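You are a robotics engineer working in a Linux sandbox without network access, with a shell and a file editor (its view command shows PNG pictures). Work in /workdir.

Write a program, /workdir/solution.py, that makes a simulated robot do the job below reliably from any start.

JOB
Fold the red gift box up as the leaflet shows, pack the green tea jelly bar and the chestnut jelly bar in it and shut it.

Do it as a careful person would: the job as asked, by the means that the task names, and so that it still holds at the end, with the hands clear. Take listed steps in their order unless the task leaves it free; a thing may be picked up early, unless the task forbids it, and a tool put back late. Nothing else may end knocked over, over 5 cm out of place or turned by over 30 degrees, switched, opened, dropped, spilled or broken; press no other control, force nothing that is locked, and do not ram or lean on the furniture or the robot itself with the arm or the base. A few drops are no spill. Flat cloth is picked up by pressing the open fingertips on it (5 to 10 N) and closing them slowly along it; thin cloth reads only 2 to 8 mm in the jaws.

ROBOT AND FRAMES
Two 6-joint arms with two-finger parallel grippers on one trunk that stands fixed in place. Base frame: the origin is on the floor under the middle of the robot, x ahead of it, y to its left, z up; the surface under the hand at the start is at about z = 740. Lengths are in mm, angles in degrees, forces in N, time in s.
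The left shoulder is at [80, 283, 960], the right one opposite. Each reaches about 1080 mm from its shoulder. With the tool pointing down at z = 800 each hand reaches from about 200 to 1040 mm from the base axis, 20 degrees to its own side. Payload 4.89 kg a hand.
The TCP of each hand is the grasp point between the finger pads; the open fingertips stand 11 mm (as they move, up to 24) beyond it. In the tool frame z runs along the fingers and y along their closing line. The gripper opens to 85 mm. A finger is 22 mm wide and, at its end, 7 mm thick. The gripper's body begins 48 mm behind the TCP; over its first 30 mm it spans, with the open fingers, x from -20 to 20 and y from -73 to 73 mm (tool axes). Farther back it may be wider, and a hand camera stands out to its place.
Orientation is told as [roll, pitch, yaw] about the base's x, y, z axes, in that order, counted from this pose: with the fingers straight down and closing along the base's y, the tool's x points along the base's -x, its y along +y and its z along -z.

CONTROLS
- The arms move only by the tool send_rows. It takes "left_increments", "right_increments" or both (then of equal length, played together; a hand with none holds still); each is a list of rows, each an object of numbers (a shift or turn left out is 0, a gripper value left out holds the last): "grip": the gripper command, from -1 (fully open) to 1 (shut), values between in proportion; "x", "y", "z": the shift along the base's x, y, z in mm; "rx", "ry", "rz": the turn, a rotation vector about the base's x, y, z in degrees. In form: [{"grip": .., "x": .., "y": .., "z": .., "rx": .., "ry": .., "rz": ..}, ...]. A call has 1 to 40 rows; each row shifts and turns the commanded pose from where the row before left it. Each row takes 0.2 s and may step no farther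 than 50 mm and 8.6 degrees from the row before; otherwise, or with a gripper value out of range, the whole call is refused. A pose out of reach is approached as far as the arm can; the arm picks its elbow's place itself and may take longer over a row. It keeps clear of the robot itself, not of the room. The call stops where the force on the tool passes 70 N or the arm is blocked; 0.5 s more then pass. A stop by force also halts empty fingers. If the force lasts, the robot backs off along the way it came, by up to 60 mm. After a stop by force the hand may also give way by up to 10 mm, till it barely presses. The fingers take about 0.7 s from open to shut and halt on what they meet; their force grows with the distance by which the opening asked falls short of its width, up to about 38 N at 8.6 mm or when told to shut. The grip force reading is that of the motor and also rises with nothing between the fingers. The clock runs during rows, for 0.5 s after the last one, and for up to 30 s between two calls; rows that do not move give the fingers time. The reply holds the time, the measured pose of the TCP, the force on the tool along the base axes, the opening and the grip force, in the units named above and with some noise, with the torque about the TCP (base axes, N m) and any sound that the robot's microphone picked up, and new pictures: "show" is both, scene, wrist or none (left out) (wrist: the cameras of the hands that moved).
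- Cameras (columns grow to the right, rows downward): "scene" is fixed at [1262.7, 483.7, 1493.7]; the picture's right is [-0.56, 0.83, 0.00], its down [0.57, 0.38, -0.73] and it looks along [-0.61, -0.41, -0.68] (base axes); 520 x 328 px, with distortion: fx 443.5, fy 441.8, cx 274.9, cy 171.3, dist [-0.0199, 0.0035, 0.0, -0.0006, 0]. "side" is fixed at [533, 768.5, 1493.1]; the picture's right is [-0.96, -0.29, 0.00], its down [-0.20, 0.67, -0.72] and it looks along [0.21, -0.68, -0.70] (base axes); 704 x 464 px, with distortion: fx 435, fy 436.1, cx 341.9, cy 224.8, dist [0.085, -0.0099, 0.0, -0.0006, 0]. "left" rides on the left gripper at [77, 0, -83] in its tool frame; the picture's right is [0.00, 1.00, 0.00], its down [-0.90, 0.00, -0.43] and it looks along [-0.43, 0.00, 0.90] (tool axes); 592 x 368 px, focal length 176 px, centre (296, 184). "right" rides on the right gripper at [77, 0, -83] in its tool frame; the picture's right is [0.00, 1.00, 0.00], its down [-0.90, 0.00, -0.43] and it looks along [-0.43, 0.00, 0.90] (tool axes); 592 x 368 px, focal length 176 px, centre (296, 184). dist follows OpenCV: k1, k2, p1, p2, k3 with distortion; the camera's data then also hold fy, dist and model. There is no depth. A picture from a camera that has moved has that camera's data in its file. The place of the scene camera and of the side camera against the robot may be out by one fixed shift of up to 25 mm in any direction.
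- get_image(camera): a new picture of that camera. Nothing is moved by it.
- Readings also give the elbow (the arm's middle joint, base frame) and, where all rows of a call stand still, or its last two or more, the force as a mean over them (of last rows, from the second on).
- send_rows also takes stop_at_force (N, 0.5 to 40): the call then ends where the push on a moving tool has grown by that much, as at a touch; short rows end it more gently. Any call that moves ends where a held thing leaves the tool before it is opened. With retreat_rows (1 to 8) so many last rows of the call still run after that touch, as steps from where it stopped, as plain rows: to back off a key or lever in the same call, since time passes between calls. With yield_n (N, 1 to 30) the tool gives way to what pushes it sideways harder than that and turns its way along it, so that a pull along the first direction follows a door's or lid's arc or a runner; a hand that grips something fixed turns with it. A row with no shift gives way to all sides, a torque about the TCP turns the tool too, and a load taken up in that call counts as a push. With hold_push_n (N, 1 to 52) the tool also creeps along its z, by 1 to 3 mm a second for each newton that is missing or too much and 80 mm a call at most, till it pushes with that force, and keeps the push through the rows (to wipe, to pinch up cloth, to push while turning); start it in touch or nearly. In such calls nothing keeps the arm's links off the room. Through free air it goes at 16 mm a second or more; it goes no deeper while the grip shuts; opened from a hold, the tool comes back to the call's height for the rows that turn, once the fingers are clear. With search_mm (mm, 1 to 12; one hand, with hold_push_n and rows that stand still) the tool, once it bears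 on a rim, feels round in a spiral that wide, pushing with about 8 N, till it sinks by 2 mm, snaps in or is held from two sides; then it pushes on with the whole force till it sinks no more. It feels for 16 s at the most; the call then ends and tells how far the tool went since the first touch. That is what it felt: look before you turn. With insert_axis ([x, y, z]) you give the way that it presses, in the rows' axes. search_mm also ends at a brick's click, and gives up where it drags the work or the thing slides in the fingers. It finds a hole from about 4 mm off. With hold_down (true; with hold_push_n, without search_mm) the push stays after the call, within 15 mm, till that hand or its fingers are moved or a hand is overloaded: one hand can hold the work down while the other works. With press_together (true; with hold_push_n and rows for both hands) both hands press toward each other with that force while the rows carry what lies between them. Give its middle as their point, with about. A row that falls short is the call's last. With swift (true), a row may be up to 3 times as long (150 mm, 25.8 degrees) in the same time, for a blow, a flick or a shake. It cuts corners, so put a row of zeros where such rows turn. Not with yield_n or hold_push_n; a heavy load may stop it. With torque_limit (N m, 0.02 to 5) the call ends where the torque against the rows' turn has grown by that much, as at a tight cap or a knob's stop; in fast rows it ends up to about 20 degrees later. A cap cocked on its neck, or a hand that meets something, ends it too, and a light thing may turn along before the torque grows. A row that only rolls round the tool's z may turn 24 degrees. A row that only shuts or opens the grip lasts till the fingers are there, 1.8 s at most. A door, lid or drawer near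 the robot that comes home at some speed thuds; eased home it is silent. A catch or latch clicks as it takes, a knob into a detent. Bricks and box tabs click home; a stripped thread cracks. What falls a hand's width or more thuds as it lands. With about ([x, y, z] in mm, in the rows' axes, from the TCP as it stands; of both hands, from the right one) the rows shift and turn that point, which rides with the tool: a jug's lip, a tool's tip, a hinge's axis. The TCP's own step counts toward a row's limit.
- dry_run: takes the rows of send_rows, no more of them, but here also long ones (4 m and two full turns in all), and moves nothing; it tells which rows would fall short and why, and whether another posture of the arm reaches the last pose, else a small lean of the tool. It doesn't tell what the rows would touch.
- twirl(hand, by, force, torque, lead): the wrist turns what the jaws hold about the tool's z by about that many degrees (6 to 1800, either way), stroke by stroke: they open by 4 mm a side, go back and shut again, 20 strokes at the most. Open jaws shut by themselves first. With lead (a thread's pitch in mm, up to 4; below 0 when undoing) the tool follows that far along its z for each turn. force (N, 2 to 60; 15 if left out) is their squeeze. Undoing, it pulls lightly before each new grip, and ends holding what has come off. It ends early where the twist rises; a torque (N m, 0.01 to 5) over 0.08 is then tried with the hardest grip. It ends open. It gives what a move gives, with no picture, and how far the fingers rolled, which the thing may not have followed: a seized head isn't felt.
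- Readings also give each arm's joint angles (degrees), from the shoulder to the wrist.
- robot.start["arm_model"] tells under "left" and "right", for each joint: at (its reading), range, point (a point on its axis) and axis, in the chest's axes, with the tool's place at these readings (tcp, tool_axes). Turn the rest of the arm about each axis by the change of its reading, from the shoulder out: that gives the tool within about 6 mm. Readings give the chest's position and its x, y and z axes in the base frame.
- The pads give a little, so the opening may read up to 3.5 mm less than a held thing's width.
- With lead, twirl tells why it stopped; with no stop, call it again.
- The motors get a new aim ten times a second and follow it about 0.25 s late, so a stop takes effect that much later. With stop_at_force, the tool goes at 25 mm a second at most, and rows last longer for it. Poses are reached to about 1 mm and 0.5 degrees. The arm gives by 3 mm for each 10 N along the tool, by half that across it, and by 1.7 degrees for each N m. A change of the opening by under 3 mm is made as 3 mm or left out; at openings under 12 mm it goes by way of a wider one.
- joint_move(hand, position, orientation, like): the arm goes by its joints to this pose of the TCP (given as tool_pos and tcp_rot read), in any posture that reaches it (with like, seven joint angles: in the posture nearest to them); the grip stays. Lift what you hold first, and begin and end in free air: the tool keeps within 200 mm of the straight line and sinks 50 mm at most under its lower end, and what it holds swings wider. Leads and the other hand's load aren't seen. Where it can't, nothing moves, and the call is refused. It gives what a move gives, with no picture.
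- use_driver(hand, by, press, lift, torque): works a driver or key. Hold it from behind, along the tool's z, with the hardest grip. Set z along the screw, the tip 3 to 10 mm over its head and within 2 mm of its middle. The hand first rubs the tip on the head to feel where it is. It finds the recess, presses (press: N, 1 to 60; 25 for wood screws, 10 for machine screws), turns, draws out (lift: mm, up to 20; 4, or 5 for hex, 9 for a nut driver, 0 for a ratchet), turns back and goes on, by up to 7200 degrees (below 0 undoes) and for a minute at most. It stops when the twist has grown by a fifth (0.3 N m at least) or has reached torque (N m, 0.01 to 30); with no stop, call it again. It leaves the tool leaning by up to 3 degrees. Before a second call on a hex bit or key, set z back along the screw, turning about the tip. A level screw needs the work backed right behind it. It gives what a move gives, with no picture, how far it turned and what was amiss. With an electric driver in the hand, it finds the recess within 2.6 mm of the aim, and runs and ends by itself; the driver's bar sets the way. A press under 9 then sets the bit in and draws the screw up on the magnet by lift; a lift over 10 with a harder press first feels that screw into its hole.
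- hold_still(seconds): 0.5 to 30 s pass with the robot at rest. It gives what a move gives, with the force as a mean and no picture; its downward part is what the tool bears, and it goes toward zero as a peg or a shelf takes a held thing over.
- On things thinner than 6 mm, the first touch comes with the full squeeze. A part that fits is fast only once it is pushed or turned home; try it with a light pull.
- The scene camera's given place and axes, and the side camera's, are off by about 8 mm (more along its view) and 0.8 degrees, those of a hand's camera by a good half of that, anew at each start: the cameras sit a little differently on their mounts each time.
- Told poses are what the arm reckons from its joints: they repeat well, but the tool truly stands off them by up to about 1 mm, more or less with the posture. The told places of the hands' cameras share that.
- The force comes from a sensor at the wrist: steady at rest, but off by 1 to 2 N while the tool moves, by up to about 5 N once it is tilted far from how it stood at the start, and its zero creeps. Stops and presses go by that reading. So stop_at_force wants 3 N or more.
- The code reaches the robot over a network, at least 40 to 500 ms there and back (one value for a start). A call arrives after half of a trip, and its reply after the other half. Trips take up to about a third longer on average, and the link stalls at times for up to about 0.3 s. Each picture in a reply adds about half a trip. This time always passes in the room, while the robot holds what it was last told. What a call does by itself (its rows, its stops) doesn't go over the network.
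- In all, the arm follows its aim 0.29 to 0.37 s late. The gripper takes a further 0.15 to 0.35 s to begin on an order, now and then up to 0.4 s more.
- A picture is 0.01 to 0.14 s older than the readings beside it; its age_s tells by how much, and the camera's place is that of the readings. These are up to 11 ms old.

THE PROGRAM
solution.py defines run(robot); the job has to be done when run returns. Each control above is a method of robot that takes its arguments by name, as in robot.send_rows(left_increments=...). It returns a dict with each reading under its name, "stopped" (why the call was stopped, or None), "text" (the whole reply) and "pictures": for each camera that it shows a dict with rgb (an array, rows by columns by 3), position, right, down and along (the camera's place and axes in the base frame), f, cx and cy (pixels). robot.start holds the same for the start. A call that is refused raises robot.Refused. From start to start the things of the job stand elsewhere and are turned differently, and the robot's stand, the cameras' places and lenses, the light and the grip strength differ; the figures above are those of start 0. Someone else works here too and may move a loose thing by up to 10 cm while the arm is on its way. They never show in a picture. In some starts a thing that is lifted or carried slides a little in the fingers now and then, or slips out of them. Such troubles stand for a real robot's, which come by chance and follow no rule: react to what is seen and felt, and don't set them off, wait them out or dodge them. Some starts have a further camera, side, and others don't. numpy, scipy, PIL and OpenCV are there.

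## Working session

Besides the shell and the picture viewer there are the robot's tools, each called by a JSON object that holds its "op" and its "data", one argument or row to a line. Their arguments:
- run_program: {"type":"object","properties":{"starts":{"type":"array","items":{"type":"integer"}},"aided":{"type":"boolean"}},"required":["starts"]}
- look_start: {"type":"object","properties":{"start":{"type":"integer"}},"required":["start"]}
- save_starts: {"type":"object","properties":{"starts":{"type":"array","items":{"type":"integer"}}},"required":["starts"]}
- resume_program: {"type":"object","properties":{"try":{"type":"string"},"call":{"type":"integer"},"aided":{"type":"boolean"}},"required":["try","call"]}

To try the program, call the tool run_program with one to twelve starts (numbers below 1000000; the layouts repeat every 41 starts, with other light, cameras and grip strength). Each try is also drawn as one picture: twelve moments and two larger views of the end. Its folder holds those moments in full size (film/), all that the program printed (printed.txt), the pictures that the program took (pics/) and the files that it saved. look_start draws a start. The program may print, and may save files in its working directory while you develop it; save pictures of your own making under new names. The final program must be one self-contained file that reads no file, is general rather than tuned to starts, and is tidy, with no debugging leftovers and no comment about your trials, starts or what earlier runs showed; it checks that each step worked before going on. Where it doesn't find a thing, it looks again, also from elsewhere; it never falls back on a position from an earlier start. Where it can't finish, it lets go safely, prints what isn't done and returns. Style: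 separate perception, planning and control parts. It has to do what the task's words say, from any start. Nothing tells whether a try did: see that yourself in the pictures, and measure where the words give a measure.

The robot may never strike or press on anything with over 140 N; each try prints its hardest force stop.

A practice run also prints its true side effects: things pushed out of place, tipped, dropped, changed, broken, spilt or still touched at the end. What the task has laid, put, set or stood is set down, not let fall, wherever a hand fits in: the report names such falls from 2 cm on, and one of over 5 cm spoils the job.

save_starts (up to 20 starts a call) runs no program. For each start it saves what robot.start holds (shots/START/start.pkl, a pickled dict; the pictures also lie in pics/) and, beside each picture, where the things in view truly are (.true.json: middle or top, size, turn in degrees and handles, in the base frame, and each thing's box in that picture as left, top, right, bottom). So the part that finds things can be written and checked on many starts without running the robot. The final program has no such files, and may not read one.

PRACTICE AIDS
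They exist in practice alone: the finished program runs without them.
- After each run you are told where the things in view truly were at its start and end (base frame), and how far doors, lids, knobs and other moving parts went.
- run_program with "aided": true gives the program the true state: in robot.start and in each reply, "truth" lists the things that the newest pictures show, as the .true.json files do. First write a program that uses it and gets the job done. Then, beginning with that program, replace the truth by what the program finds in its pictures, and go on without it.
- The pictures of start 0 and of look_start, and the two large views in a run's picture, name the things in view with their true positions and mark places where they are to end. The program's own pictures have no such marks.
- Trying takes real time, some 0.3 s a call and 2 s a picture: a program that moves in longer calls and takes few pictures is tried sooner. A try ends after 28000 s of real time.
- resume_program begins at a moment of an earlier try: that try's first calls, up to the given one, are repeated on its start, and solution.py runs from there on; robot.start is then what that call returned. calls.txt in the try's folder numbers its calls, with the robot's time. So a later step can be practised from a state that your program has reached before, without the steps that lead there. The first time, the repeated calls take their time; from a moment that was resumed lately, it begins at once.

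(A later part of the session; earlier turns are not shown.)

```bash
cd /workdir; ls src dev; wc -l src/*.py; grep -n "def lock_tabs" -A70 src/60_job.py
```

```text
dev:
70_tray_aided_v1.py
70_tray_aided_v2.py
arm.py
build.sh
common.py
dbg.py
geo.py
handview.py
lg.sh
lib0.py
m1.png
m2.png
mk.sh
mkt.sh
mosaic.py
ortho.py
sheet.py
solution_055.py
solution_060.py
src_046
src_048
src_051
src_056
src_060
sub.py
t_bar.py
t_close.py
t_col.py
t_cover.py
t_looks.py
t_m.py
t_mask.py
t_one.py
t_perc.py
t_reach.py
t_reach2.py
t_size.py
t_table.py

src:
10_base.py
20_shapes.py
30_sight.py
40_plan.py
50_hands.py
60_job.py
70_run.py
   61 src/10_base.py
   63 src/20_shapes.py
  288 src/30_sight.py
  331 src/40_plan.py
  132 src/50_hands.py
  572 src/60_job.py
   17 src/70_run.py
 1464 total
465:    def lock_tabs(self, box):
466-        """The jaws slide the tabs over their slots, and the left hand presses the wall down till they click in.
467-
468-        The jaws close low on the wall: higher up, they would jam the tabs on the floor.
469-        """
470-        hands, heard = self.hands, self.hands.clicks
471-        for tight in (4.4, 2.5, 0.0):
472-            stages = [(-65.5, -37, 21), (-65.5, -44, 16), (-65.5, -52, 16), (-62 - tight / 2, -62 + tight / 2, 16)]
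473-            hands.move("right", straddle_path(box, stages), step=6, rest=2)
474-            hands.move("left", [ridge_pose(box, 75), ridge_pose(box, 61)], settle=True)
475-            for gap, heights in ((tight, (50, 47, 45)), (7.0, (44, 42, 40))):
476-                hands.move("right", [(*hands.aim["right"], gap)], rest=2)
477-                for height in heights:
478-                    hands.move("left", [ridge_pose(box, height)], step=4, rest=1)
479-                    if hands.clicks >= heard + 2:
480-                        return
481-                    if hands.force("left")[2] > 32:
482-                        break
483-            hands.move("left", [ridge_pose(box, 75)], step=6)
484-
485-    def fold_wing(self, side):
486-        name = HAND[side] + " wing"
487-
488-        def action():
489-            self.hold(-side, (-side * 25, 180), self.places.lid)
490-            self.raise_panel(side, name, Panel(self.box, (side * 133.5, 194), side * RIGHT, 46), 180)
491-        self.fold(action, {name: (80, 92, 105)})
492-
493-    def fold_flap(self):
494-        def action():
495-            self.hold(-1, (-25, 180), self.places.lid)
496-            panel = Panel(self.box, (20, 283.5), BACK, 44.8)
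497-            self.hands.move("right", [self.box.pose((110, 265, 105), panel.axes, TIP)])
498-            self.raise_panel(1, "flap", panel, 120)
499-            self.hands.shift("right", self.box.axes @ vec(100, -30, 60))
500-        self.fold(action, {"flap": (45, 62, 90)})
501-
502-    def fold_back(self):
503-        hands = self.hands
504-
505-        def action():
506-            self.hold(-1, (-25, 0), self.places.lid, lean=(0.36, -0.2))
507-            box, start = self.box, self.folds.get("back wall", 0)
508-            hands.move("right", [wing_pose(box, start, 26, 110), wing_pose(box, start, 26, 50)], settle=True)
509-            hands.move("right", [wing_pose(box, start, gap) for gap in (26, 12, 0)], step=20, rest=3)
510-            hands.move("right", [wing_pose(box, wall, 0) for wall in (*np.arange(start, 90, 5), *range(90, 44, -5))]
511-                       + [wing_pose(box, 45, 24)] * 4 + [wing_pose(box, 45, 24, 70)], settle=True)
512-            hands.shift("right", box.axes @ vec(60, -40, 30))
513-            self.slide("left", self.places.shut)
514-            self.let_go(-1)
515-        self.fold(action, {"back wall": (22, 35, 75)}, {"lid": 0})
516-
517-    def square_up(self):
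518-        """Spreads the sides from inside with both hands and, holding the box so, slides it back to its place."""
519-        hands, box, place = self.hands, self.box, self.places.shut
520-        hands.move_both(spread_paths([box], (75, 150), (62, 38)), settle=True)
521-        hands.move_both(spread_paths([box], (84, 38)), step=2, stop_at_force=4)
522-        width = np.linalg.norm(hands.point("left", TIP) - hands.point("right", TIP))
523-        frames = [Frame(box.origin + share * (place.origin - box.origin), box.yaw + share * wrap(place.yaw - box.yaw))
524-                  for share in np.linspace(0, 1, 9)]
525-        hands.move_both(spread_paths(frames, (width / 2 + 1, 38)), step=15)
526-        hands.move_both(spread_paths([place], (62, 38), (75, 150)))
527-        self.box = place
528-        self.look()
529-
530-    def tip_lid_over(self):
531-        """Stands the back wall up and tips the lid over; lets it back if a wing lands on a side that leans in."""
532-        hands, box = self.hands, self.box
533-        beside, over, slide_out = lid_paths(box, self.folds["back wall"], self.folds["lid"])
534-        hands.move_both({"right": beside, "left": [stop_pose(box, 25, 150), stop_pose(box, 15)]}, settle=True)
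535-        hands.move("left", [stop_pose(box)], step=8)
```

```bash
cd /workdir; cat src/10_base.py src/20_shapes.py src/30_sight.py
```

```text
"""Folds the red gift box, packs the two jelly bars in it and shuts it.

Parts: the shapes of the things, perception, planning, control, and the job that ties them together.
Lengths are in mm, angles in degrees, forces in N.
"""
import re

import cv2
import numpy as np
from scipy import ndimage
from scipy.spatial.transform import Rotation

HAND = {-1: "left", 1: "right"}         # by side: the sign of x in the box frame
UP = np.array([0.0, 0.0, 1.0])
DOWN = np.diag([-1.0, 1.0, -1.0])       # tool axes at roll = pitch = yaw = 0
ROUGH_TABLE_HEIGHT = 740.0              # until it is seen and felt
GIVE = 0.3                              # mm for each N along the tool


class Failed(Exception):
    """A step did not work."""


def vec(*values):
    return np.array(values, float)


def sin(degrees):
    return np.sin(np.radians(degrees))


def cos(degrees):
    return np.cos(np.radians(degrees))


def wrap(degrees, period=360.0):
    return (degrees + period / 2) % period - period / 2


def turn(degrees):
    """Rotation matrix about z."""
    return vec((cos(degrees), -sin(degrees), 0), (sin(degrees), cos(degrees), 0), (0, 0, 1))


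class Frame:
    """A level frame: origin in base coordinates and yaw."""

    def __init__(self, origin, yaw):
        self.origin, self.yaw = np.array(origin, float), float(yaw)
        self.axes = turn(yaw)

    def to_base(self, points):
        return np.asarray(points, float) @ self.axes.T + self.origin

    def from_base(self, points):
        return (np.asarray(points, float) - self.origin) @ self.axes

    def pose(self, point, axes, tool_point, *gap):
        """The TCP pose that puts tool_point at point, with the jaws' opening if one is given."""
        axes = self.axes @ axes
        return (self.to_base(point) - axes @ tool_point, axes, *gap)


# ======================================================================================
# The things. Box frame: origin under the middle of the box's floor, x to its right,
# y toward the lid, z up. A fold's angle is 0 when flat and grows as it is folded in.
# ======================================================================================

CARD = 1.5
BAR = vec(52, 100, 23)
BARS = {-1: ("green tea jelly bar", "green"), 1: ("chestnut jelly bar", "yellow")}


def _across(*half):
    """An outline that is the same on both sides, from its right half."""
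    return list(half) + [(-x, y) for x, y in reversed(half)]


# name: (the panel it hangs on, a point of its crease, the way it lies from there, its outline when flat)
PANELS = {
    "floor": (None, (0, 0), (0, 0), _across((91, -64.5), (91, 64.5))),
    "front wall": ("floor", (0, -64.5), (0, -1), _across((91, -116.5), (91, -64.5))),
    "wall top": ("front wall", (0, -116.5), (0, -1), _across((88.5, -121.5), (91, -116.5))),
    "inner wall": ("wall top", (0, -121.5), (0, -1), _across((86.3, -172), (88.5, -121.5))),
    "back wall": ("floor", (0, 64.5), (0, 1), _across((91, 64.5), (91, 116.6))),
    "lid": ("back wall", (0, 116.6), (0, 1), _across((87.5, 116.6), (87.5, 238.7))),
    "flap": ("lid", (0, 238.7), (0, 1), _across((84.7, 238.7), (71.5, 283.5))),
}
for _side, _name in HAND.items():
    for _panel, (_parent, *_plan) in {
        "side": ("floor", (91, 0), (1, 0), (91, -62.25), (143, -62.25), (143, 62.25), (91, 62.25)),
        "front ear": (_name + " side", (0, -62.25), (0, -1),
                      (92.5, -122.7), (132.7, -122.7), (142, -101), (142, -62.25), (92.5, -62.25)),
        "back ear": (_name + " side", (0, 62.25), (0, 1),
                     (92.5, 62.25), (142, 62.25), (142, 98), (132.7, 119.5), (92.5, 119.5)),
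        "wing": ("lid", (87.5, 0), (1, 0), (87.5, 120), (103, 125.5), (114, 137), (124, 152), (133.5, 174),
                 (133.5, 216.7), (87.5, 235.3)),
        "tab": ("inner wall", (0, -172), (0, -1), (33, -173.7), (67, -173.7), (67, -165), (33, -165)),
    }.items():
        _crease, _way, *_outline = [(_side * x, y) for x, y in _plan]
        PANELS[f"{_name} {_panel}"] = (_parent, _crease, _way, _outline)


def slab(outline, thickness):
    return vec(*[(x, y, z) for z in (0, thickness) for x, y in outline])


def box_parts(folds):
    """The corners of each panel in the box frame, for the angles of the folds."""
    placed, parts = {None: (np.eye(3), np.zeros(3))}, []
    for name, (parent, crease, (dx, dy), outline) in PANELS.items():
        axes, shift = placed[parent]
        if folds.get(name):
            hinge = vec(*crease, CARD / 2)
            bend = Rotation.from_rotvec(folds[name] * vec(dy, -dx, 0), degrees=True).as_matrix()
            axes, shift = axes @ bend, shift + axes @ (hinge - bend @ hinge)
        placed[name] = axes, shift
        parts.append(slab(outline, CARD) @ axes.T + shift)
    return parts


def bar_parts(_folds=None):
    x, y = BAR[:2] / 2
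    return [slab(_across((x, -y), (x, y)), BAR[2])]


# ======================================================================================
# Perception: the known shapes are fitted to the outlines that the hand cameras see.
# ======================================================================================

class View:
    """One picture of a hand's camera, sorted by colour."""

    def __init__(self, hand, picture):
        self.hand = hand
        self.position = vec(*picture["position"])
        self.axes = np.stack([picture[key] for key in ("right", "down", "along")], 1)
        self.focal, self.middle = picture["f"], vec(picture["cx"], picture["cy"]) - 0.5
        self.rgb = np.asarray(picture["rgb"], np.float32)
        red, green, blue = cv2.split(cv2.GaussianBlur(self.rgb, (0, 0), 0.7))
        total = red + green + blue + 30
        blueness = (blue - red) / total
        bluish = blueness[(blueness > 0.01) & (total > 250)]
        blueness -= (np.median(bluish) if len(bluish) > 2000 else 0.08) - 0.1       # takes the colour cast out
        self.masks = {
            "red": ((red - 2 * green + blue) / total > 0.08) & (blueness < -0.12)
            | (red > 235) & (red - green > 14) & (red - blue > 42) & (green < 1.3 * blue),          # in glare
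            "green": ((green - red) / total > 0.03) & ((green - blue) / total > 0.06),
            "yellow": ((green - blue) / total > 0.085) & ((green - red) / total < 0.015) & (red < 2 * green - blue)
            | (np.minimum(red, green) > 240) & (green - blue > 45),                                 # in glare
            "mat": (blueness > 0.045) & (blue > green) & (total > 90),
            "hand": (blueness < 0.005) & (total < 230),
        }

    def camera(self, mount):
        """Place and axes, with the mount's error (a shift and a small turn) taken out."""
        return (self.position + self.axes @ mount[:3],
                self.axes @ Rotation.from_rotvec(mount[3:], degrees=True).as_matrix())

    def project(self, points, mount):
        position, axes = self.camera(mount)
        seen = (points - position) @ axes
        return self.middle + self.focal * seen[..., :2] / np.maximum(seen[..., 2:], 10.0)

    def votes(self, colour):
        """For each pixel: 1 where it shows that colour, -1 where it shows what the thing would hide."""
        behind = self.masks["mat"] if colour == "red" else self.masks["mat"] | self.masks["red"]
        return self.masks[colour].astype(np.float32) - behind


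def sample(image, pixels):
    pixels = pixels.astype(np.float32)
    return cv2.remap(image, pixels[..., 0], pixels[..., 1], cv2.INTER_LINEAR)


def paint(shape, outlines):
    """A mask of the convex hulls of the outlines, given as (column, row)."""
    mask = np.zeros(shape, np.uint8)
    for outline in outlines:
        cv2.fillConvexPoly(mask, cv2.convexHull(np.round(16 * outline).astype(np.int32)), 1, shift=4)
    return mask


def outline_marks(view, outlines, colour, reach):
    """Looks for the thing's edge across its expected outline.

    Gives for each edge point found the corners it lies between, how far between them, the outline's
    normal and the point itself; and at how many places the outline was looked for.
    """
    covered = paint(view.rgb.shape[:2], outlines).astype(np.float32)
    ends, shares, normals, first = [], [], [], 0
    for outline in outlines:
        hull = cv2.convexHull(outline.astype(np.float32), returnPoints=False)[:, 0]
        for a, b in zip(hull, np.roll(hull, -1)):
            along = outline[b] - outline[a]
            length = np.linalg.norm(along)
            if 5 < length < 1000:
                for share in np.linspace(2.5 / length, 1 - 2.5 / length, int(length / 3)):
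                    ends.append((first + a, first + b))
                    shares.append([share])
                    normals.append(vec(along[1], -along[0]) / length)
        first += len(outline)
    ends, shares = np.array(ends, int).reshape(-1, 2), np.reshape(shares, (-1, 1))
    normals, corners = np.reshape(normals, (-1, 2)), np.concatenate(outlines)
    points = corners[ends[:, 0]] * (1 - shares) + corners[ends[:, 1]] * shares
    free = np.all((points > 4) & (points < vec(*covered.shape[::-1]) - 5), 1)
    if not free.any():
        return ends[free], shares[free], normals[free], points[free], 0
    free &= sample(covered, points[:, None] + normals[:, None] * vec(1.8, 3, 5)[:, None]).max(1) < 0.5
    ends, shares, normals, points = ends[free], shares[free], normals[free], points[free]
    if not free.any():
        return ends, shares, normals, points, 0

    steps = np.arange(-reach - 2.5, reach + 2.6, 0.5)
    lines = points[:, None] + normals[:, None] * steps[:, None]
    shown, hand = view.masks[colour], view.masks["hand"]
    votes = sample(shown.astype(np.float32) - (~shown & ~hand), lines)
    beyond = sample((~shown & (~hand | view.masks["red"])).astype(np.float32), lines) > 0.6
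    tint = sample(view.rgb @ TINTS[colour].astype(np.float32), lines)
    inner, outer = slice(None, -10), slice(10, None)
    drop = (tint[:, 3:-7] - tint[:, 7:-3]) * (votes[:, inner] > 0.5) * beyond[:, outer]
    best = np.argmax(drop * (1 - 0.4 * np.abs(steps[5:-5]) / reach), 1)
    found = drop[np.arange(len(best)), best] > 10
    edge = np.take_along_axis(tint, best[:, None] + np.arange(11), 1)
    inside = np.clip((edge - edge[:, -1:]) / np.maximum(edge[:, :1] - edge[:, -1:], 1), 0, 1)
    offsets = steps[best] + 0.5 * (inside.sum(1) - 0.5)
    marks = ends, shares, normals, points + normals * offsets[:, None]
    return (*(values[found] for values in marks), int(np.count_nonzero(np.all(votes[:, (0, -1)], 1))))


TINTS = {"red": vec(1, 0, -1), "green": vec(-0.5, 1, -0.5), "yellow": vec(0, 1, -1)}
CELL = 4.0                              # of the maps of the table top


def map_cells(middle, reach):
    """A square of points on the table top, rows along x and columns along y."""
    steps = np.arange(-int(reach / CELL), int(reach / CELL) + 1) * CELL
    return middle + np.stack([*np.meshgrid(steps, steps, indexing="ij"), np.zeros((len(steps),) * 2)], -1)


class Eyes:
    """Finds the table, the box and the bars; knows the table's height and how the cameras sit."""

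    def __init__(self, table_height):
        self.height = table_height
        self.mounts = {hand: np.zeros(6) for hand in HAND.values()}
        self.agreement = 0.0            # of the last outline fitted

    def _mapped(self, view, image, cells):
        return sample(image.astype(np.float32), view.project(cells, self.mounts[view.hand]))

    def _outlines(self, view, parts, frame):
        return [view.project(frame.to_base(part), self.mounts[view.hand]) for part in parts]

    def search(self, views, parts, colour, middle, reach, yaws, within=None):
        """The frame, up to `reach` from the middle, whose shape covers most of that colour."""
        middle, shapes = vec(*middle[:2], self.height), {}
        for view in views:
            camera = view.camera(self.mounts[view.hand])[0] - middle
            for yaw in yaws:
                turned = [part @ turn(yaw).T for part in parts]
                shapes[view, yaw] = [(camera + (part - camera) * camera[2] / (camera[2] - part[:, 2:]))[:, 1::-1] / CELL
                                     for part in turned]
        half = min(150, int(max(np.abs(outline).max() for shape in shapes.values() for outline in shape)) + 1)
        cells = map_cells(middle, reach + half * CELL)
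        maps = {view: self._mapped(view, view.votes(colour), cells) for view in views}
        places = cells[half:-half, half:-half]
        best = 0.0, None
        for yaw in yaws:
            stencils = {view: paint((2 * half + 1,) * 2, [outline + half for outline in shapes[view, yaw]])
                        for view in views}
            scores = sum(cv2.matchTemplate(maps[view], stencil.astype(np.float32), cv2.TM_CCORR)
                         for view, stencil in stencils.items())
            if within:
                scores = scores * within(places)
            if scores.max() > best[0]:
                best = scores.max(), Frame(places[np.unravel_index(scores.argmax(), scores.shape)], yaw)
        return best[1]

    def _fit(self, views, colour, model, values, spreads, reaches):
        """Adjusts the values of model(values) -> (parts in the base frame, mounts) to the edges seen.

        Gives them with the share of the visible outline that agrees.
        """
        first, values, agreeing, tried = vec(*values), vec(*values), 0, 0
        for reach in reaches:
            parts, mounts = model(values)
            marks = [outline_marks(view, [view.project(part, mounts[view.hand]) for part in parts], colour, reach)
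                     for view in views]

            def misses(trial):
                parts, mounts = model(trial)
                corners, gaps = np.concatenate(parts), []
                for view, (ends, shares, normals, points, _) in zip(views, marks):
                    pixels = view.project(corners, mounts[view.hand])
                    expected = pixels[ends[:, 0]] * (1 - shares) + pixels[ends[:, 1]] * shares
                    gaps.append(np.sum((expected - points) * normals, 1))
                return np.concatenate(gaps)

            gaps = misses(values)
            slopes = np.stack([(misses(values + 0.05 * unit) - gaps) / 0.05 for unit in np.eye(len(values))], 1)
            step, stiffness = np.zeros(len(values)), 1 / vec(*spreads) ** 2
            for _ in range(8):
                weights = 1 / (1 + ((gaps + slopes @ step) * 6 / reach) ** 2)
                step = -np.linalg.solve(slopes.T @ (slopes * weights[:, None]) + np.diag(stiffness),
                                        slopes.T @ (gaps * weights) + stiffness * (values - first))
            values = values + step
            agreeing, tried = np.count_nonzero(np.abs(gaps + slopes @ step) < 1.2), sum(m[-1] for m in marks)
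        return values, agreeing / max(tried, 25)

    def calibrate(self, views, frame, felt=False):
        """Learns the cameras' mounts and, unless it was felt, the table's height from the flat blank."""
        flat = box_parts({})

        def model(values):
            placed = Frame((*values[:2], values[3]), values[2])
            return [placed.to_base(part) for part in flat], dict(zip(HAND.values(), values[4:].reshape(2, 6)))

        values = [*frame.origin[:2], frame.yaw, self.height, *np.concatenate(list(self.mounts.values()))]
        spreads = [100, 100, 30, 0.01 if felt else 20] + 2 * [3, 3, 3, 0.4, 0.4, 0.4]
        values, agreement = self._fit(views, "red", model, values, spreads, (12, 8, 5, 3, 3))
        if agreement < 0.65:
            return None
        self.height, self.mounts = values[3], model(values)[1]
        return Frame((*values[:2], self.height), values[2])

    def refine(self, views, shape, colour, frame, folds, loose=(), play=0.01):
        """Fits the frame and the folds named; gives None where the outline does not agree.

        Play in the height makes up for the camera's error along its view, which tells from close by.
        """
        def model(values):
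            placed = Frame(values[:3], values[3])
            return [placed.to_base(part) for part in shape({**folds, **dict(zip(loose, values[4:]))})], self.mounts

        values = [*frame.origin[:2], self.height, frame.yaw] + [folds.get(name, 0.0) for name in loose]
        spreads = [30, 30, play, 10] + [2] * len(loose)
        values, self.agreement = self._fit(views, colour, model, values, spreads, (8, 5, 3, 3))
        if self.agreement < 0.55 or abs(values[2] - self.height) > 8:
            return None
        folds.update(zip(loose, values[4:]))
        return Frame((*values[:2], self.height), values[3])

    def _likeliest_angle(self, views, frame, folds, name):
        """Tries a fold at all angles; keeps the expected one unless the pictures speak against it."""
        expected, votes = folds.get(name, 0.0), [view.votes("red") for view in views]

        def score(angle):
            parts = box_parts({**folds, name: angle})
            return sum(float(np.sum(vote * paint(vote.shape, self._outlines(view, parts, frame))))
                       for view, vote in zip(views, votes)) - 1.5 * abs(angle - expected)
        return max([expected, *range(-50 if "ear" in name else 0, 131, 10)], key=score)

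    def box(self, views, frame, folds, unsure=()):
        """Finds the box near where it was; corrects the angles in `folds` that are named as unsure."""
        for reach, yaws in ((24, range(-6, 7, 3)), (140, range(-45, 46, 3))):
            found = self.search(views, box_parts(folds), "red", frame.origin, reach, frame.yaw + vec(*yaws))
            if found is None:
                continue
            angles = dict(folds)
            found = self.refine(views, box_parts, "red", found, angles) or found
            for name in unsure:
                angles[name] = self._likeliest_angle(views, found, angles, name)
            found = self.refine(views, box_parts, "red", found, angles, unsure)
            if found and (self.agreement > 0.8 or reach > 100):
                folds.update(angles)
                return found
        return None

    def bar(self, views, colour, middle, reach, within=None, rough=False):
        """Finds a bar that lies flat or, if rough, just where its colour is."""
        yaws = np.arange(-180, 0, 7.5)
        found = self.search(views, bar_parts(), colour, middle, reach, yaws, within)
        found = found and self.search(views, bar_parts(), colour, found.origin, 60, yaws, within)
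        return found if rough else found and self.refine(views, bar_parts, colour, found, {}, play=1.0)

    def table(self, views, blank):
        """Maps the free part of the table top: the mat, and what lies flat or small on it."""
        middle = vec(700, 0, self.height)
        cells = map_cells(middle, 720)
        mat = np.max([self._mapped(view, view.masks["mat"], cells) for view in views], 0) > 0.5
        mat = ndimage.binary_opening(mat, iterations=2)
        free = mat | (paint(mat.shape, [(blank.to_base(part) - cells[0, 0])[:, 1::-1] / CELL
                                        for part in box_parts({})]) > 0)
        labels, _ = ndimage.label(ndimage.binary_closing(free, iterations=2))
        free = labels == np.bincount(labels[labels > 0], minlength=1).argmax()
        free = ndimage.binary_fill_holes(ndimage.binary_closing(free, np.ones((13, 13))))
        return Table(cells[0, 0], free)


class Table:
    """Where on the table top there is room."""

    def __init__(self, corner, free):
        self.corner = corner
        self.clearance = CELL * ndimage.distance_transform_edt(np.pad(free, 1))[1:-1, 1:-1]
        starts = free.argmax(0)
        first = int(np.median(starts[free.any(0)]))
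        self.near = corner[0] + CELL * first
        beyond = ~free[first + 40:]
        self.ends = np.where(free[first + 40], self.near + CELL * (39 + beyond.argmax(0)), np.inf)

    def _index(self, values, axis):
        return np.clip(np.round((values - self.corner[axis]) / CELL).astype(int), 0, len(self.ends) - 1)

    def room(self, points):
        """How far points lie from the table's edge and from what stands on it."""
        return self.clearance[self._index(points[..., 0], 0), self._index(points[..., 1], 1)]

    def far(self, ys):
        """How far along x the table is free at each y."""
        return self.ends[self._index(ys, 1)]
```

```bash
cd /workdir; cat src/40_plan.py src/50_hands.py
```

```text
# ======================================================================================
# Planning: where the box is to lie, and the paths of the hands. A path is a list of
# (TCP position, tool axes[, opening]) in the base frame. Nothing here moves the robot.
# ======================================================================================

SQUARE = -90.0                          # the box's yaw with its front toward the robot
EASY_X = 590.0                          # where both hands get at the box best
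SHOULDER = vec(80, 283, 960)            # the left one
UPRIGHT_REACH = 850.0                   # from it, of a hand that points straight down at a bar
SLOT, BESIDE = 35.0, 195.0              # from the box's middle: a bar in its place, and with room round it outside
RIGHT, BACK = vec(1, 0, 0), vec(0, 1, 0)


def tip(gap=0.0):
    """The point between the fingertips' ends, in the tool frame, at an opening."""
    return vec(0, 0, np.sqrt(57.5 ** 2 - (gap / 2 - 5.7) ** 2) - 33.2)


TIP = tip()


def tool_axes(camera, up=UP):
    """Tool axes with the fingers pointing against `up` and the camera toward `camera`."""
    z = -np.asarray(up, float) / np.linalg.norm(up)
    x = camera - z * (camera @ z)
    x = x / np.linalg.norm(x)
    return np.stack([x, np.cross(z, x), z], 1)


def outward(side, lean=0.0):
    """Tool axes in the box frame, with the camera and the lean toward the hand's own side."""
    return tool_axes(side * RIGHT, vec(side * sin(lean), 0, cos(lean)))


def overview_pose(side, x, height, y=220):
    return vec(x, -side * y, height + 390), DOWN, 85


def look_pose(side, middle):
    return Frame(middle, SQUARE).pose((side * 110, 0, 215), outward(side, 30), TIP, 0)


def reaching_pose(side, point):
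    """The shut fingers on a point, leaning toward their shoulder so as to reach far."""
    return Frame(point, 0).pose((0, 0, 0), tool_axes(vec(-0.3, -side, 0), vec(-0.25, -0.15 * side, 1)), TIP, 0)


class Places:
    """Where the box lies for each stage, between the table's edge and what stands behind."""

    def __init__(self, table, height):
        def behind(y):
            return table.far(y + np.arange(-100, 101, CELL)).min()

        y = max(np.arange(-60, 61, 20), key=lambda y: min(behind(y) - table.near, 500) - 0.2 * abs(y))
        near, far = table.near, behind(y)
        if far - near > 478:
            tray = min(max(EASY_X, near + 190), far - 298)
        else:
            tray = min(near + 139, far - 298)   # the inner wall's edge stands well out over the table's
        lid = min(far - 365, max(EASY_X - 55, near + 38))
        shut = max(lid, min(EASY_X - 30, far - 275))
        self.tray, self.lid, self.shut = (Frame((x, y, height), SQUARE) for x in (tray, lid, shut))


def blank_rim():
    """Points along the convex outline of the flat blank."""
    corners = cv2.convexHull(np.concatenate(box_parts({}))[:, :2].astype(np.float32))[:, 0]
    rim = np.concatenate([np.linspace(a, b, 12) for a, b in zip(corners, np.roll(corners, -1, 0))])
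    return np.pad(rim, ((0, 0), (0, 1)))


def sweep(start, goal, table):
    """The frames through which the flat blank is slid and turned to the goal."""
    middle, rim, angle = vec(0, 55, 0), blank_rim(), wrap(goal.yaw - start.yaw)
    angle += np.clip(0.4 * angle, -9, 9)    # the fingertips slip a little
    frames, near = [start], min(table.near, goal.to_base(rim)[:, 0].min())
    for share in np.linspace(0, 1, int(abs(angle) / 8) + 3)[1:]:
        yaw = start.yaw + share * angle
        origin = (1 - share) * start.to_base(middle) + share * goal.to_base(middle) - turn(yaw) @ middle
        points = Frame(origin, yaw).to_base(rim)
        origin[0] += min(max(0.0, near - points[:, 0].min()), (table.far(points[:, 1]) - points[:, 0]).min() - 15)
        frames.append(Frame(origin, yaw))
    return frames


def sweep_paths(frames):
    """The paths of both hands' fingertips on the blank, for one stroke; half way they lie abreast."""
    if abs(frames[-1].yaw - frames[0].yaw) > 110:
        frames = frames[:len(frames) // 2 + 1]
    to_box = frames[len(frames) // 2].axes.T
    return {hand: [reaching_pose(side, frame.to_base(to_box @ vec(0, -104 * side, CARD))) for frame in frames]
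            for side, hand in HAND.items()}


def raised(path, height):
    return [(position + height * UP, *rest) for position, *rest in path]


def leeway(points, frames, places):
    """How far points keep from the blank on its way and from where the fingers work beside the box."""
    gaps = []
    for frame, width in [(frame, 143) for frame in frames] + [(places.tray, 190), (places.lid, 190)]:
        beyond = np.abs(frame.from_base(points)[..., :2] - (0, 55)) - (width, 229)
        gaps.append(np.linalg.norm(np.maximum(beyond, 0), axis=-1))
    return np.min(gaps, 0)


def parking_place(side, bar, frames, places, table):
    """The nearest place on the bar's own side where it is out of the way."""
    spots = map_cells(places.tray.to_base((side * 400, 30, 0)), 170)[::2, ::2].reshape(-1, 3)
    cost = (np.linalg.norm(spots - bar.origin, axis=1) + 10 * np.maximum(0, 90 - leeway(spots, frames, places))
            + 20 * np.maximum(0, 70 - table.room(spots)))
    return Frame(spots[cost.argmin()], SQUARE)


def as_gripped(side, bar):
    """The bar's frame, turned by half a turn where that takes the camera away from the table's middle."""
    easy = SQUARE + 35 * side
    return Frame(bar.origin, easy + wrap(bar.yaw - easy, 180))


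def bar_pose(bar, height, *gap):
    """The hand on a bar whose underside is that high."""
    return bar.pose((0, 0, 8 + height), tool_axes(-BACK), tip(BAR[0]), *gap)


def bar_slot(box, side):
    return Frame(box.to_base((side * SLOT, 2, 0)), box.yaw)


def in_box(bar, box):
    return np.all(np.abs(box.from_base(bar.origin)[:2]) < (91, 64))


def easier_place(side, bar, box, walls, askew):
    """Where to drag a bar that is too far off, too close to a wall or askew; None if it can be gripped."""
    def around(x, y):
        return box.from_base(bar.to_base(slab(_across((x, -y), (x, y)), 0)))[:, :2]

    from_shoulder = (bar.origin - SHOULDER * (1, -side, 1)) * (1, 1, 0)
    distance, (x, y, _) = np.linalg.norm(from_shoulder), box.from_base(bar.origin)
    if distance > UPRIGHT_REACH:
        return bar.origin - from_shoulder * (1 - (UPRIGHT_REACH - 50) / distance)
    if walls and in_box(bar, box):
        hemmed_in = side * x < 28 or np.any(np.abs(around(39, 11) - (0, 2)) > (86, 57))
        return bar_slot(box, side).origin if askew or hemmed_in else None
    hemmed_in = walls and np.all(np.abs(around(75, 20) - (0, 85)) < (95, 155), 1).any()
    return box.to_base((np.sign(x) * max(BESIDE, abs(x) + 40), y, 0)) if askew or hemmed_in else None


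def fence_path(box, side):
    """A hand goes down beside the box, so that it stays where it is while a bar is dragged in it."""
    return [reaching_pose(side, box.to_base((side * x, 0, z))) for x, z in ((135, 190), (125, 20), (106, 20))]


def carry_path(bar, box, side):
    """Takes a bar low over the table to the box, and over its wall to above its place."""
    def abreast(x, height):
        return bar_pose(Frame(box.to_base((x, 2, 0)), box.yaw), height)

    start, slot = box.from_base(bar.origin)[0], side * SLOT
    if in_box(bar, box):
        return [bar_pose(bar, 12), abreast(slot, 12)]
    beside = np.sign(start) * BESIDE
    return [bar_pose(bar, 12), abreast(np.sign(start) * max(abs(start), BESIDE), 12), abreast(beside, 12),
            abreast(beside, 66), abreast(slot, 66)]


class Panel:
    """The paths that raise a panel lying on the table, with the narrow face of the shut fingers."""

    def __init__(self, box, edge, out, depth):
        self.box, self.edge, self.out, self.depth = box, vec(*edge, 0), out, depth
        self.axes, self.lead, self.clear = tool_axes(out), TIP - vec(11, 0, 0), depth + 35

    def at(self, beyond, height):
        return self.box.pose(self.edge + beyond * self.out + height * UP, self.axes, self.lead, 0)

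    def on_arc(self, angle, short, sink=0.0):
        """The fingertip at an angle round the crease, that much short of the panel's edge."""
        radius = self.depth - short
        return self.at(radius * cos(angle) - self.depth, radius * sin(angle) - sink)

    def flick(self, top):
        """Lifts the edge by friction until the crease gives, so that it stays a little off the table."""
        return [self.at(self.depth * (cos(a) - 1) - 4.5 + 1.5 * a / top, self.depth * sin(a))
                for a in (0, 3, 9, *np.linspace(16, top, int(top / 8) - 1))]

    def fold(self, peak):
        """Folds the raised panel over to the peak, for card springs back by about half."""
        path = [self.at(4, 1), self.at(-1.8, 1)] + [self.on_arc(a, 2, 6) for a in (12, 17, 23, 30, 37, 45)]
        path += [self.on_arc(60, 8, 3), self.on_arc(75, 11)]
        path += [self.on_arc(a, 8, -1) for a in np.arange(90, peak, 15)] + [self.on_arc(peak, 7, -1)] * 2
        return path + [self.on_arc(a, 7, -2) for a in np.arange(peak - 20, 80, -20)] + [
            self.at(30 - self.depth, self.depth + 12), self.at(30 - self.depth, self.clear)]


def ear_path(box, side, end, stand):
    """Folds an ear (end: -1 front, 1 back) of a side that stands at that angle.

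    The jaws turn it in like a fork, then pinch it against the side to set the crease.
    """
    up, inward = vec(side * cos(stand), 0, sin(stand)), vec(-side * sin(stand), 0, cos(stand))
    hinge, away = vec(side * 91, end * 62.25, CARD / 2), end * BACK

    def jaws(beyond, inside, height, gap, twist):
        axes = tool_axes(-away * cos(twist) - inward * sin(twist), up)
        return box.pose(hinge + height * up + beyond * away + inside * inward, axes, TIP, gap)

    def fork(angle, height=28, gap=5):
        return jaws(42 * cos(angle), 42 * sin(angle), height, gap, angle)

    def tongs(beyond, gap, clear=6, height=26):
        return jaws(beyond, gap / 2 - clear, height, gap, 90 - 90 * end)

    path = [jaws(31, -17, 85, 62, 14), jaws(31, -17, 28, 62, 14), jaws(33, -12, 28, 42, 14), jaws(36, -5, 28, 26, 14),
            jaws(39, 3, 28, 14, 14), fork(14), fork(14)]
    path += [fork(a) for a in (*range(21, 125, 8), *range(125, 70, -8))]
    path += [fork(70, 28, 20), fork(70, 80, 20), tongs(47, 53, 17, 80)]
    path += [tongs(47, 53, 17), tongs(20, 53, 17), tongs(0, 53, 17), tongs(-12, 44, 15), tongs(-24, 32, 9)]
    path += [tongs(-28, 24, 5), tongs(-28, 16, 3)] + [tongs(-28, 10, 1)] * 5
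    path += [tongs(-28, 18, 1), tongs(-28, 26, 0), tongs(-28, 34, 0), tongs(-20, 42, 0), tongs(0, 42, 1),
             tongs(18, 42, 3), tongs(18, 42, 3, 85)]
    return path


FRONT_GAP = 46                          # of the jaws that bring the front wall up


def front_path(box):
    """The right hand folds the raised inner wall over, brings the front wall up and turns to straddle it."""
    corner = tip(FRONT_GAP) + vec(-11, -FRONT_GAP / 2 - 3.5, 0)

    def at(y, z, camera=-BACK):
        return box.pose((29, y, z), tool_axes(camera), corner, FRONT_GAP)

    def on_arc(angle, radius, sink):
        return at(-119 - radius * cos(angle), radius * sin(angle) - sink)

    def on_inner_wall(wall):
        y, z = vec(-64.5, CARD / 2) + sum(length * vec(-cos(wall + angle), sin(wall + angle))
                                          for length, angle in ((52, 0), (5, 15), (36, 83)))
        return at(y, z)

    path = [at(-178, 8), at(-178, 3), at(-171, 3)] + [on_arc(a, 51, 6) for a in (12, 17, 23, 30, 37, 45)]
    path += [on_arc(60, 44, 3), on_arc(75, 39, 0), on_arc(88, 38, 0)]
    return path + [on_inner_wall(a) for a in np.linspace(16, 90, 14)] + [at(-25, 62), at(-25, 62, RIGHT)]


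def creased_front_path(box, start):
    """Brings up a front wall that has sprung back to that angle, with the lower finger of leaning jaws."""
    def at(wall, lean, above=0.0):
        axes = tool_axes(RIGHT, vec(0, -sin(lean), cos(lean)))
        point = (40, -66 - 46 * cos(wall), 46 * sin(wall) + above)
        return box.pose(point, axes, tip(FRONT_GAP) + (0, FRONT_GAP / 2, 0), FRONT_GAP)

    start = max(start - 25, 12)
    return [at(start, 38, 110), at(start, 38)] + [at(wall, 38) for wall in np.linspace(start, 90, 10)] + [at(90, 0)]


def straddle_path(box, stages):
    """The right hand's jaws across the front wall, from (outer finger's y, inner finger's y, height)."""
    return [box.pose((40, (outer + inner) / 2, z), outward(1), tip(inner - outer), inner - outer)
            for outer, inner, z in stages for _ in range(2)]


def ridge_pose(box, height, x=-55):
    """The left hand's shut fingers across the top of the front wall, tipped so as to bear on the inner wall."""
    return box.pose((x, -60, height), tool_axes(-BACK, vec(-0.5, 0.18, 1)), TIP + (0, 7, 0), 0)


def lid_point(x, wall, lid, along, inside=0.0):
    """A point of the lid, for the folds of the back wall and of the lid."""
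    def ray(angle):
        return vec(0, cos(angle), sin(angle))
    return vec(x, 64.5, CARD / 2) + 52.1 * ray(wall) + along * ray(wall + lid) + inside * ray(wall + lid + 90)


def wing_pose(box, wall, gap, above=0.0):
    """The right hand on the right wing, which serves as a handle for the back wall.

    It starts leaning away from the robot, the less the farther off the box is.
    """
    slope = np.interp(box.origin[0], (400, 590), (48, 68)) + 0.93 * wall
    point = lid_point(87.5, wall, 0, 62, 15) + above * UP
    return box.pose(point, tool_axes(-BACK, vec(0, cos(slope), sin(slope))), TIP, gap)


def lid_pose(box, wall, lid, along=82, x=68):
    """The right hand's shut fingers, from the side, against the lid's outer face."""
    axes = tool_axes(-BACK, vec(sin(60), 0, cos(60)))
    normal = vec(0, sin(wall + lid), -cos(wall + lid))
    depth = min(axes @ vec(a, b, -c) @ normal for a in (-11, 11) for b in (-7, 7) for c in (0, 22))
    return box.pose(lid_point(x, wall, lid, along, depth - CARD / 2), axes, TIP, 0)


def lid_paths(box, wall, lid):
    """The right hand's three paths: beside the open lid, under it till it tips over the box, and outward on it.

    The fingers bear near the lid's crease, or the wings would catch on the ears, and slide outward only
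    once the lid leans well over, or they would lift the box.
    """
    wall, lid = np.clip(wall, 26, 80), np.clip(lid, 15, 45)
    near = np.interp(lid, (20, 35), (28, 8))
    stages = [(wall - 6, 0, 35), *np.linspace((wall + 10, lid, near), (90, lid, near), 11),
              *np.linspace((90, lid, near), (90, 56, 24), 9)]
    entry = lid_pose(box, *stages[0], x=130)
    return (raised([entry], 130) + [entry], [lid_pose(box, *stage) for stage in stages],
            [lid_pose(box, *stage) for stage in np.linspace((90, 56, 24), (90, 60, 82), 7)])


def spread_paths(frames, *points):
    """Both hands' shut fingers inside the box, at (distance from its middle, height) in each of its frames."""
    return {hand: [frame.pose((side * x, -15, z), outward(side, 15), TIP, 0) for frame in frames for x, z in points]
            for side, hand in HAND.items()}


def stop_pose(box, off=0.0, height=30):
    """The left hand's shut fingers against the front wall, in line with the right hand's push."""
    return box.pose((60, -65.5 - off, height), tool_axes(-BACK, vec(0, -0.65, 1)), TIP - (11, 0, 0), 0)


def tuck_pose(box, lid, flap, along=30, off=0.0):
    """The left hand's shut fingers against the flap's outer face."""
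    angle = 90 + lid + flap
    point = (lid_point(-5, 90, lid, 122.1) + along * vec(0, cos(angle), sin(angle))
             + (CARD / 2 + off) * vec(0, sin(angle), -cos(angle)))
    return box.pose(point, tool_axes(-BACK, vec(-0.1, -0.5, 1)), TIP - (11, 0, 0), 0)


# ======================================================================================
# Control: paths become rows for the arms.
# ======================================================================================

def between(start, path, step, turn_step):
    """Fills a path of (position, axes[, opening]) with poses one row apart."""
    (here, axes), poses = start, []
    for there, new_axes, *gap in path:
        twist = Rotation.from_matrix(new_axes @ axes.T).as_rotvec(degrees=True)
        count = int(max(1, np.ceil(np.linalg.norm(there - here) / step - 1e-6),
                        np.ceil(np.linalg.norm(twist) / turn_step - 1e-6)))
        for part in np.arange(1, count + 1) / count:
            turned = Rotation.from_rotvec(part * twist, degrees=True).as_matrix() @ axes
            poses.append((here + part * (there - here), turned, *gap))
        here, axes = there, new_axes
    return poses


def rows_along(start, poses):
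    (here, axes), rows = start, []
    for there, new_axes, *gap in poses:
        twist = Rotation.from_matrix(new_axes @ axes.T).as_rotvec(degrees=True)
        rows.append(dict(zip(("x", "y", "z", "rx", "ry", "rz"), map(float, (*(there - here), *twist)))))
        if gap:
            rows[-1]["grip"] = float(np.clip(1 - gap[0] / 42.5, -1, 1))
        here, axes = there, new_axes
    return rows


class Hands:
    """Turns paths into rows and keeps track of what the arms were told."""

    def __init__(self, robot):
        self.robot, self.reply = robot, robot.start
        self.aim = {hand: self.pose(hand) for hand in HAND.values()}
        self.clicks = 0

    def pose(self, hand):
        tilt = Rotation.from_euler("xyz", self.reply[hand + "_tcp_rot"], degrees=True)
        return vec(*self.reply[hand + "_tool_pos"]), tilt.as_matrix() @ DOWN

    def point(self, hand, tool_point):
        position, axes = self.pose(hand)
        return position + axes @ tool_point

    def force(self, hand):
        return vec(*self.reply[hand + "_wrist_force"])

    def gap(self, hand):
        return self.reply[hand + "_finger_gap"]

    def move_both(self, paths, step=45.0, turn_step=8.4, rest=0, settle=False, restarts=3, exact=True, **options):
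        """Plays a path for each hand named; tells whether a touch ended it.

        With settle the path ends in free air, and the next one starts from the pose measured there.
        Card that leaves the jaws ends a call; the path is then taken up again, that many times.
        Without exact it may end as near as the arm gets.
        """
        rest = max(rest, 2 * settle)
        left = {hand: between(self.aim[hand], path, step, turn_step) for hand, path in paths.items()}
        while True:
            count = min(40, max(map(len, left.values())) + rest)
            rows = {hand + "_increments": (rows_along(self.aim[hand], poses) + [{"x": 0.0}] * 40)[:count]
                    for hand, poses in left.items()}
            self.reply = self.robot.send_rows(**rows, **options)
            self.clicks += str(self.reply.get("heard", "")).count("click")
            stopped = self.reply["stopped"] or ""
            if "left the tool" in stopped and restarts:
                restarts -= 1
                done = int(re.search(r"row (\d+)", stopped).group(1))
                self.aim.update({hand: self.pose(hand) for hand in paths})
                left = {hand: between(self.aim[hand], poses[min(done, len(poses)) - 1:], step, turn_step)
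                        for hand, poses in left.items()}
                continue
            if stopped:
                self.aim.update({hand: self.pose(hand) for hand in paths})
                if "stop_at_force" in options:
                    return True
                raise Failed("the arm met something: " + stopped)
            short = [str(why) for key, why in self.reply.items() if "out of reach" in key]
            if short:
                self.aim.update({hand: self.pose(hand) for hand in paths})
                if exact:
                    raise Failed("the arm cannot get there: " + short[0])
                return False
            for hand, poses in left.items():
                if poses:
                    self.aim[hand] = poses[:count][-1][:2]
                self._follow(hand, options.get("hold_push_n"), options.get("insert_axis"))
            left = {hand: poses[count:] for hand, poses in left.items()}
            if not any(left.values()):
                break
        if settle:
            self.aim.update({hand: self.pose(hand) for hand in paths})
        return False

    def _follow(self, hand, push, way):
        """Corrects the aim where the robot crept on by itself or fell short."""
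        (aim, axes), there = self.aim[hand], self.pose(hand)[0]
        if push:
            way = vec(*way)
            give = (0.15 + 0.15 * (way @ axes[:, 2]) ** 2) * max(0.0, -self.force(hand) @ way)
            self.aim[hand] = (aim + way * ((there - aim) @ way + give), axes)

    def move(self, hand, path, **options):
        return self.move_both({hand: path}, **options)

    def shift(self, hand, by, **options):
        here, axes = self.aim[hand]
        return self.move(hand, [(here + by, axes)], **options)

    def touch(self, hand, by, force=3.0):
        """Moves slowly till the hand meets something; tells whether it did."""
        axes = self.aim[hand][1]
        met = self.shift(hand, by, step=2.0, stop_at_force=force)
        self.aim[hand] = (self.aim[hand][0], axes)
        return met

    def push(self, hand, way, newtons, path=(), rest=0, **options):
        """Keeps up a push along `way` while the hand follows the path."""
        self.move(hand, path, rest=rest, hold_push_n=newtons, insert_axis=[float(v) for v in way], **options)
        return -self.force(hand) @ way

    def press(self, hand, newtons):
        """Presses straight down and keeps pressing while the other hand works."""
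        return self.push(hand, -UP, newtons, rest=5, hold_down=True)

    def pictures(self, hands):
        """A new picture from each of these hands, which are at rest."""
        return [View(hand, self.robot.get_image(camera=hand)["pictures"][hand]) for hand in hands]
```

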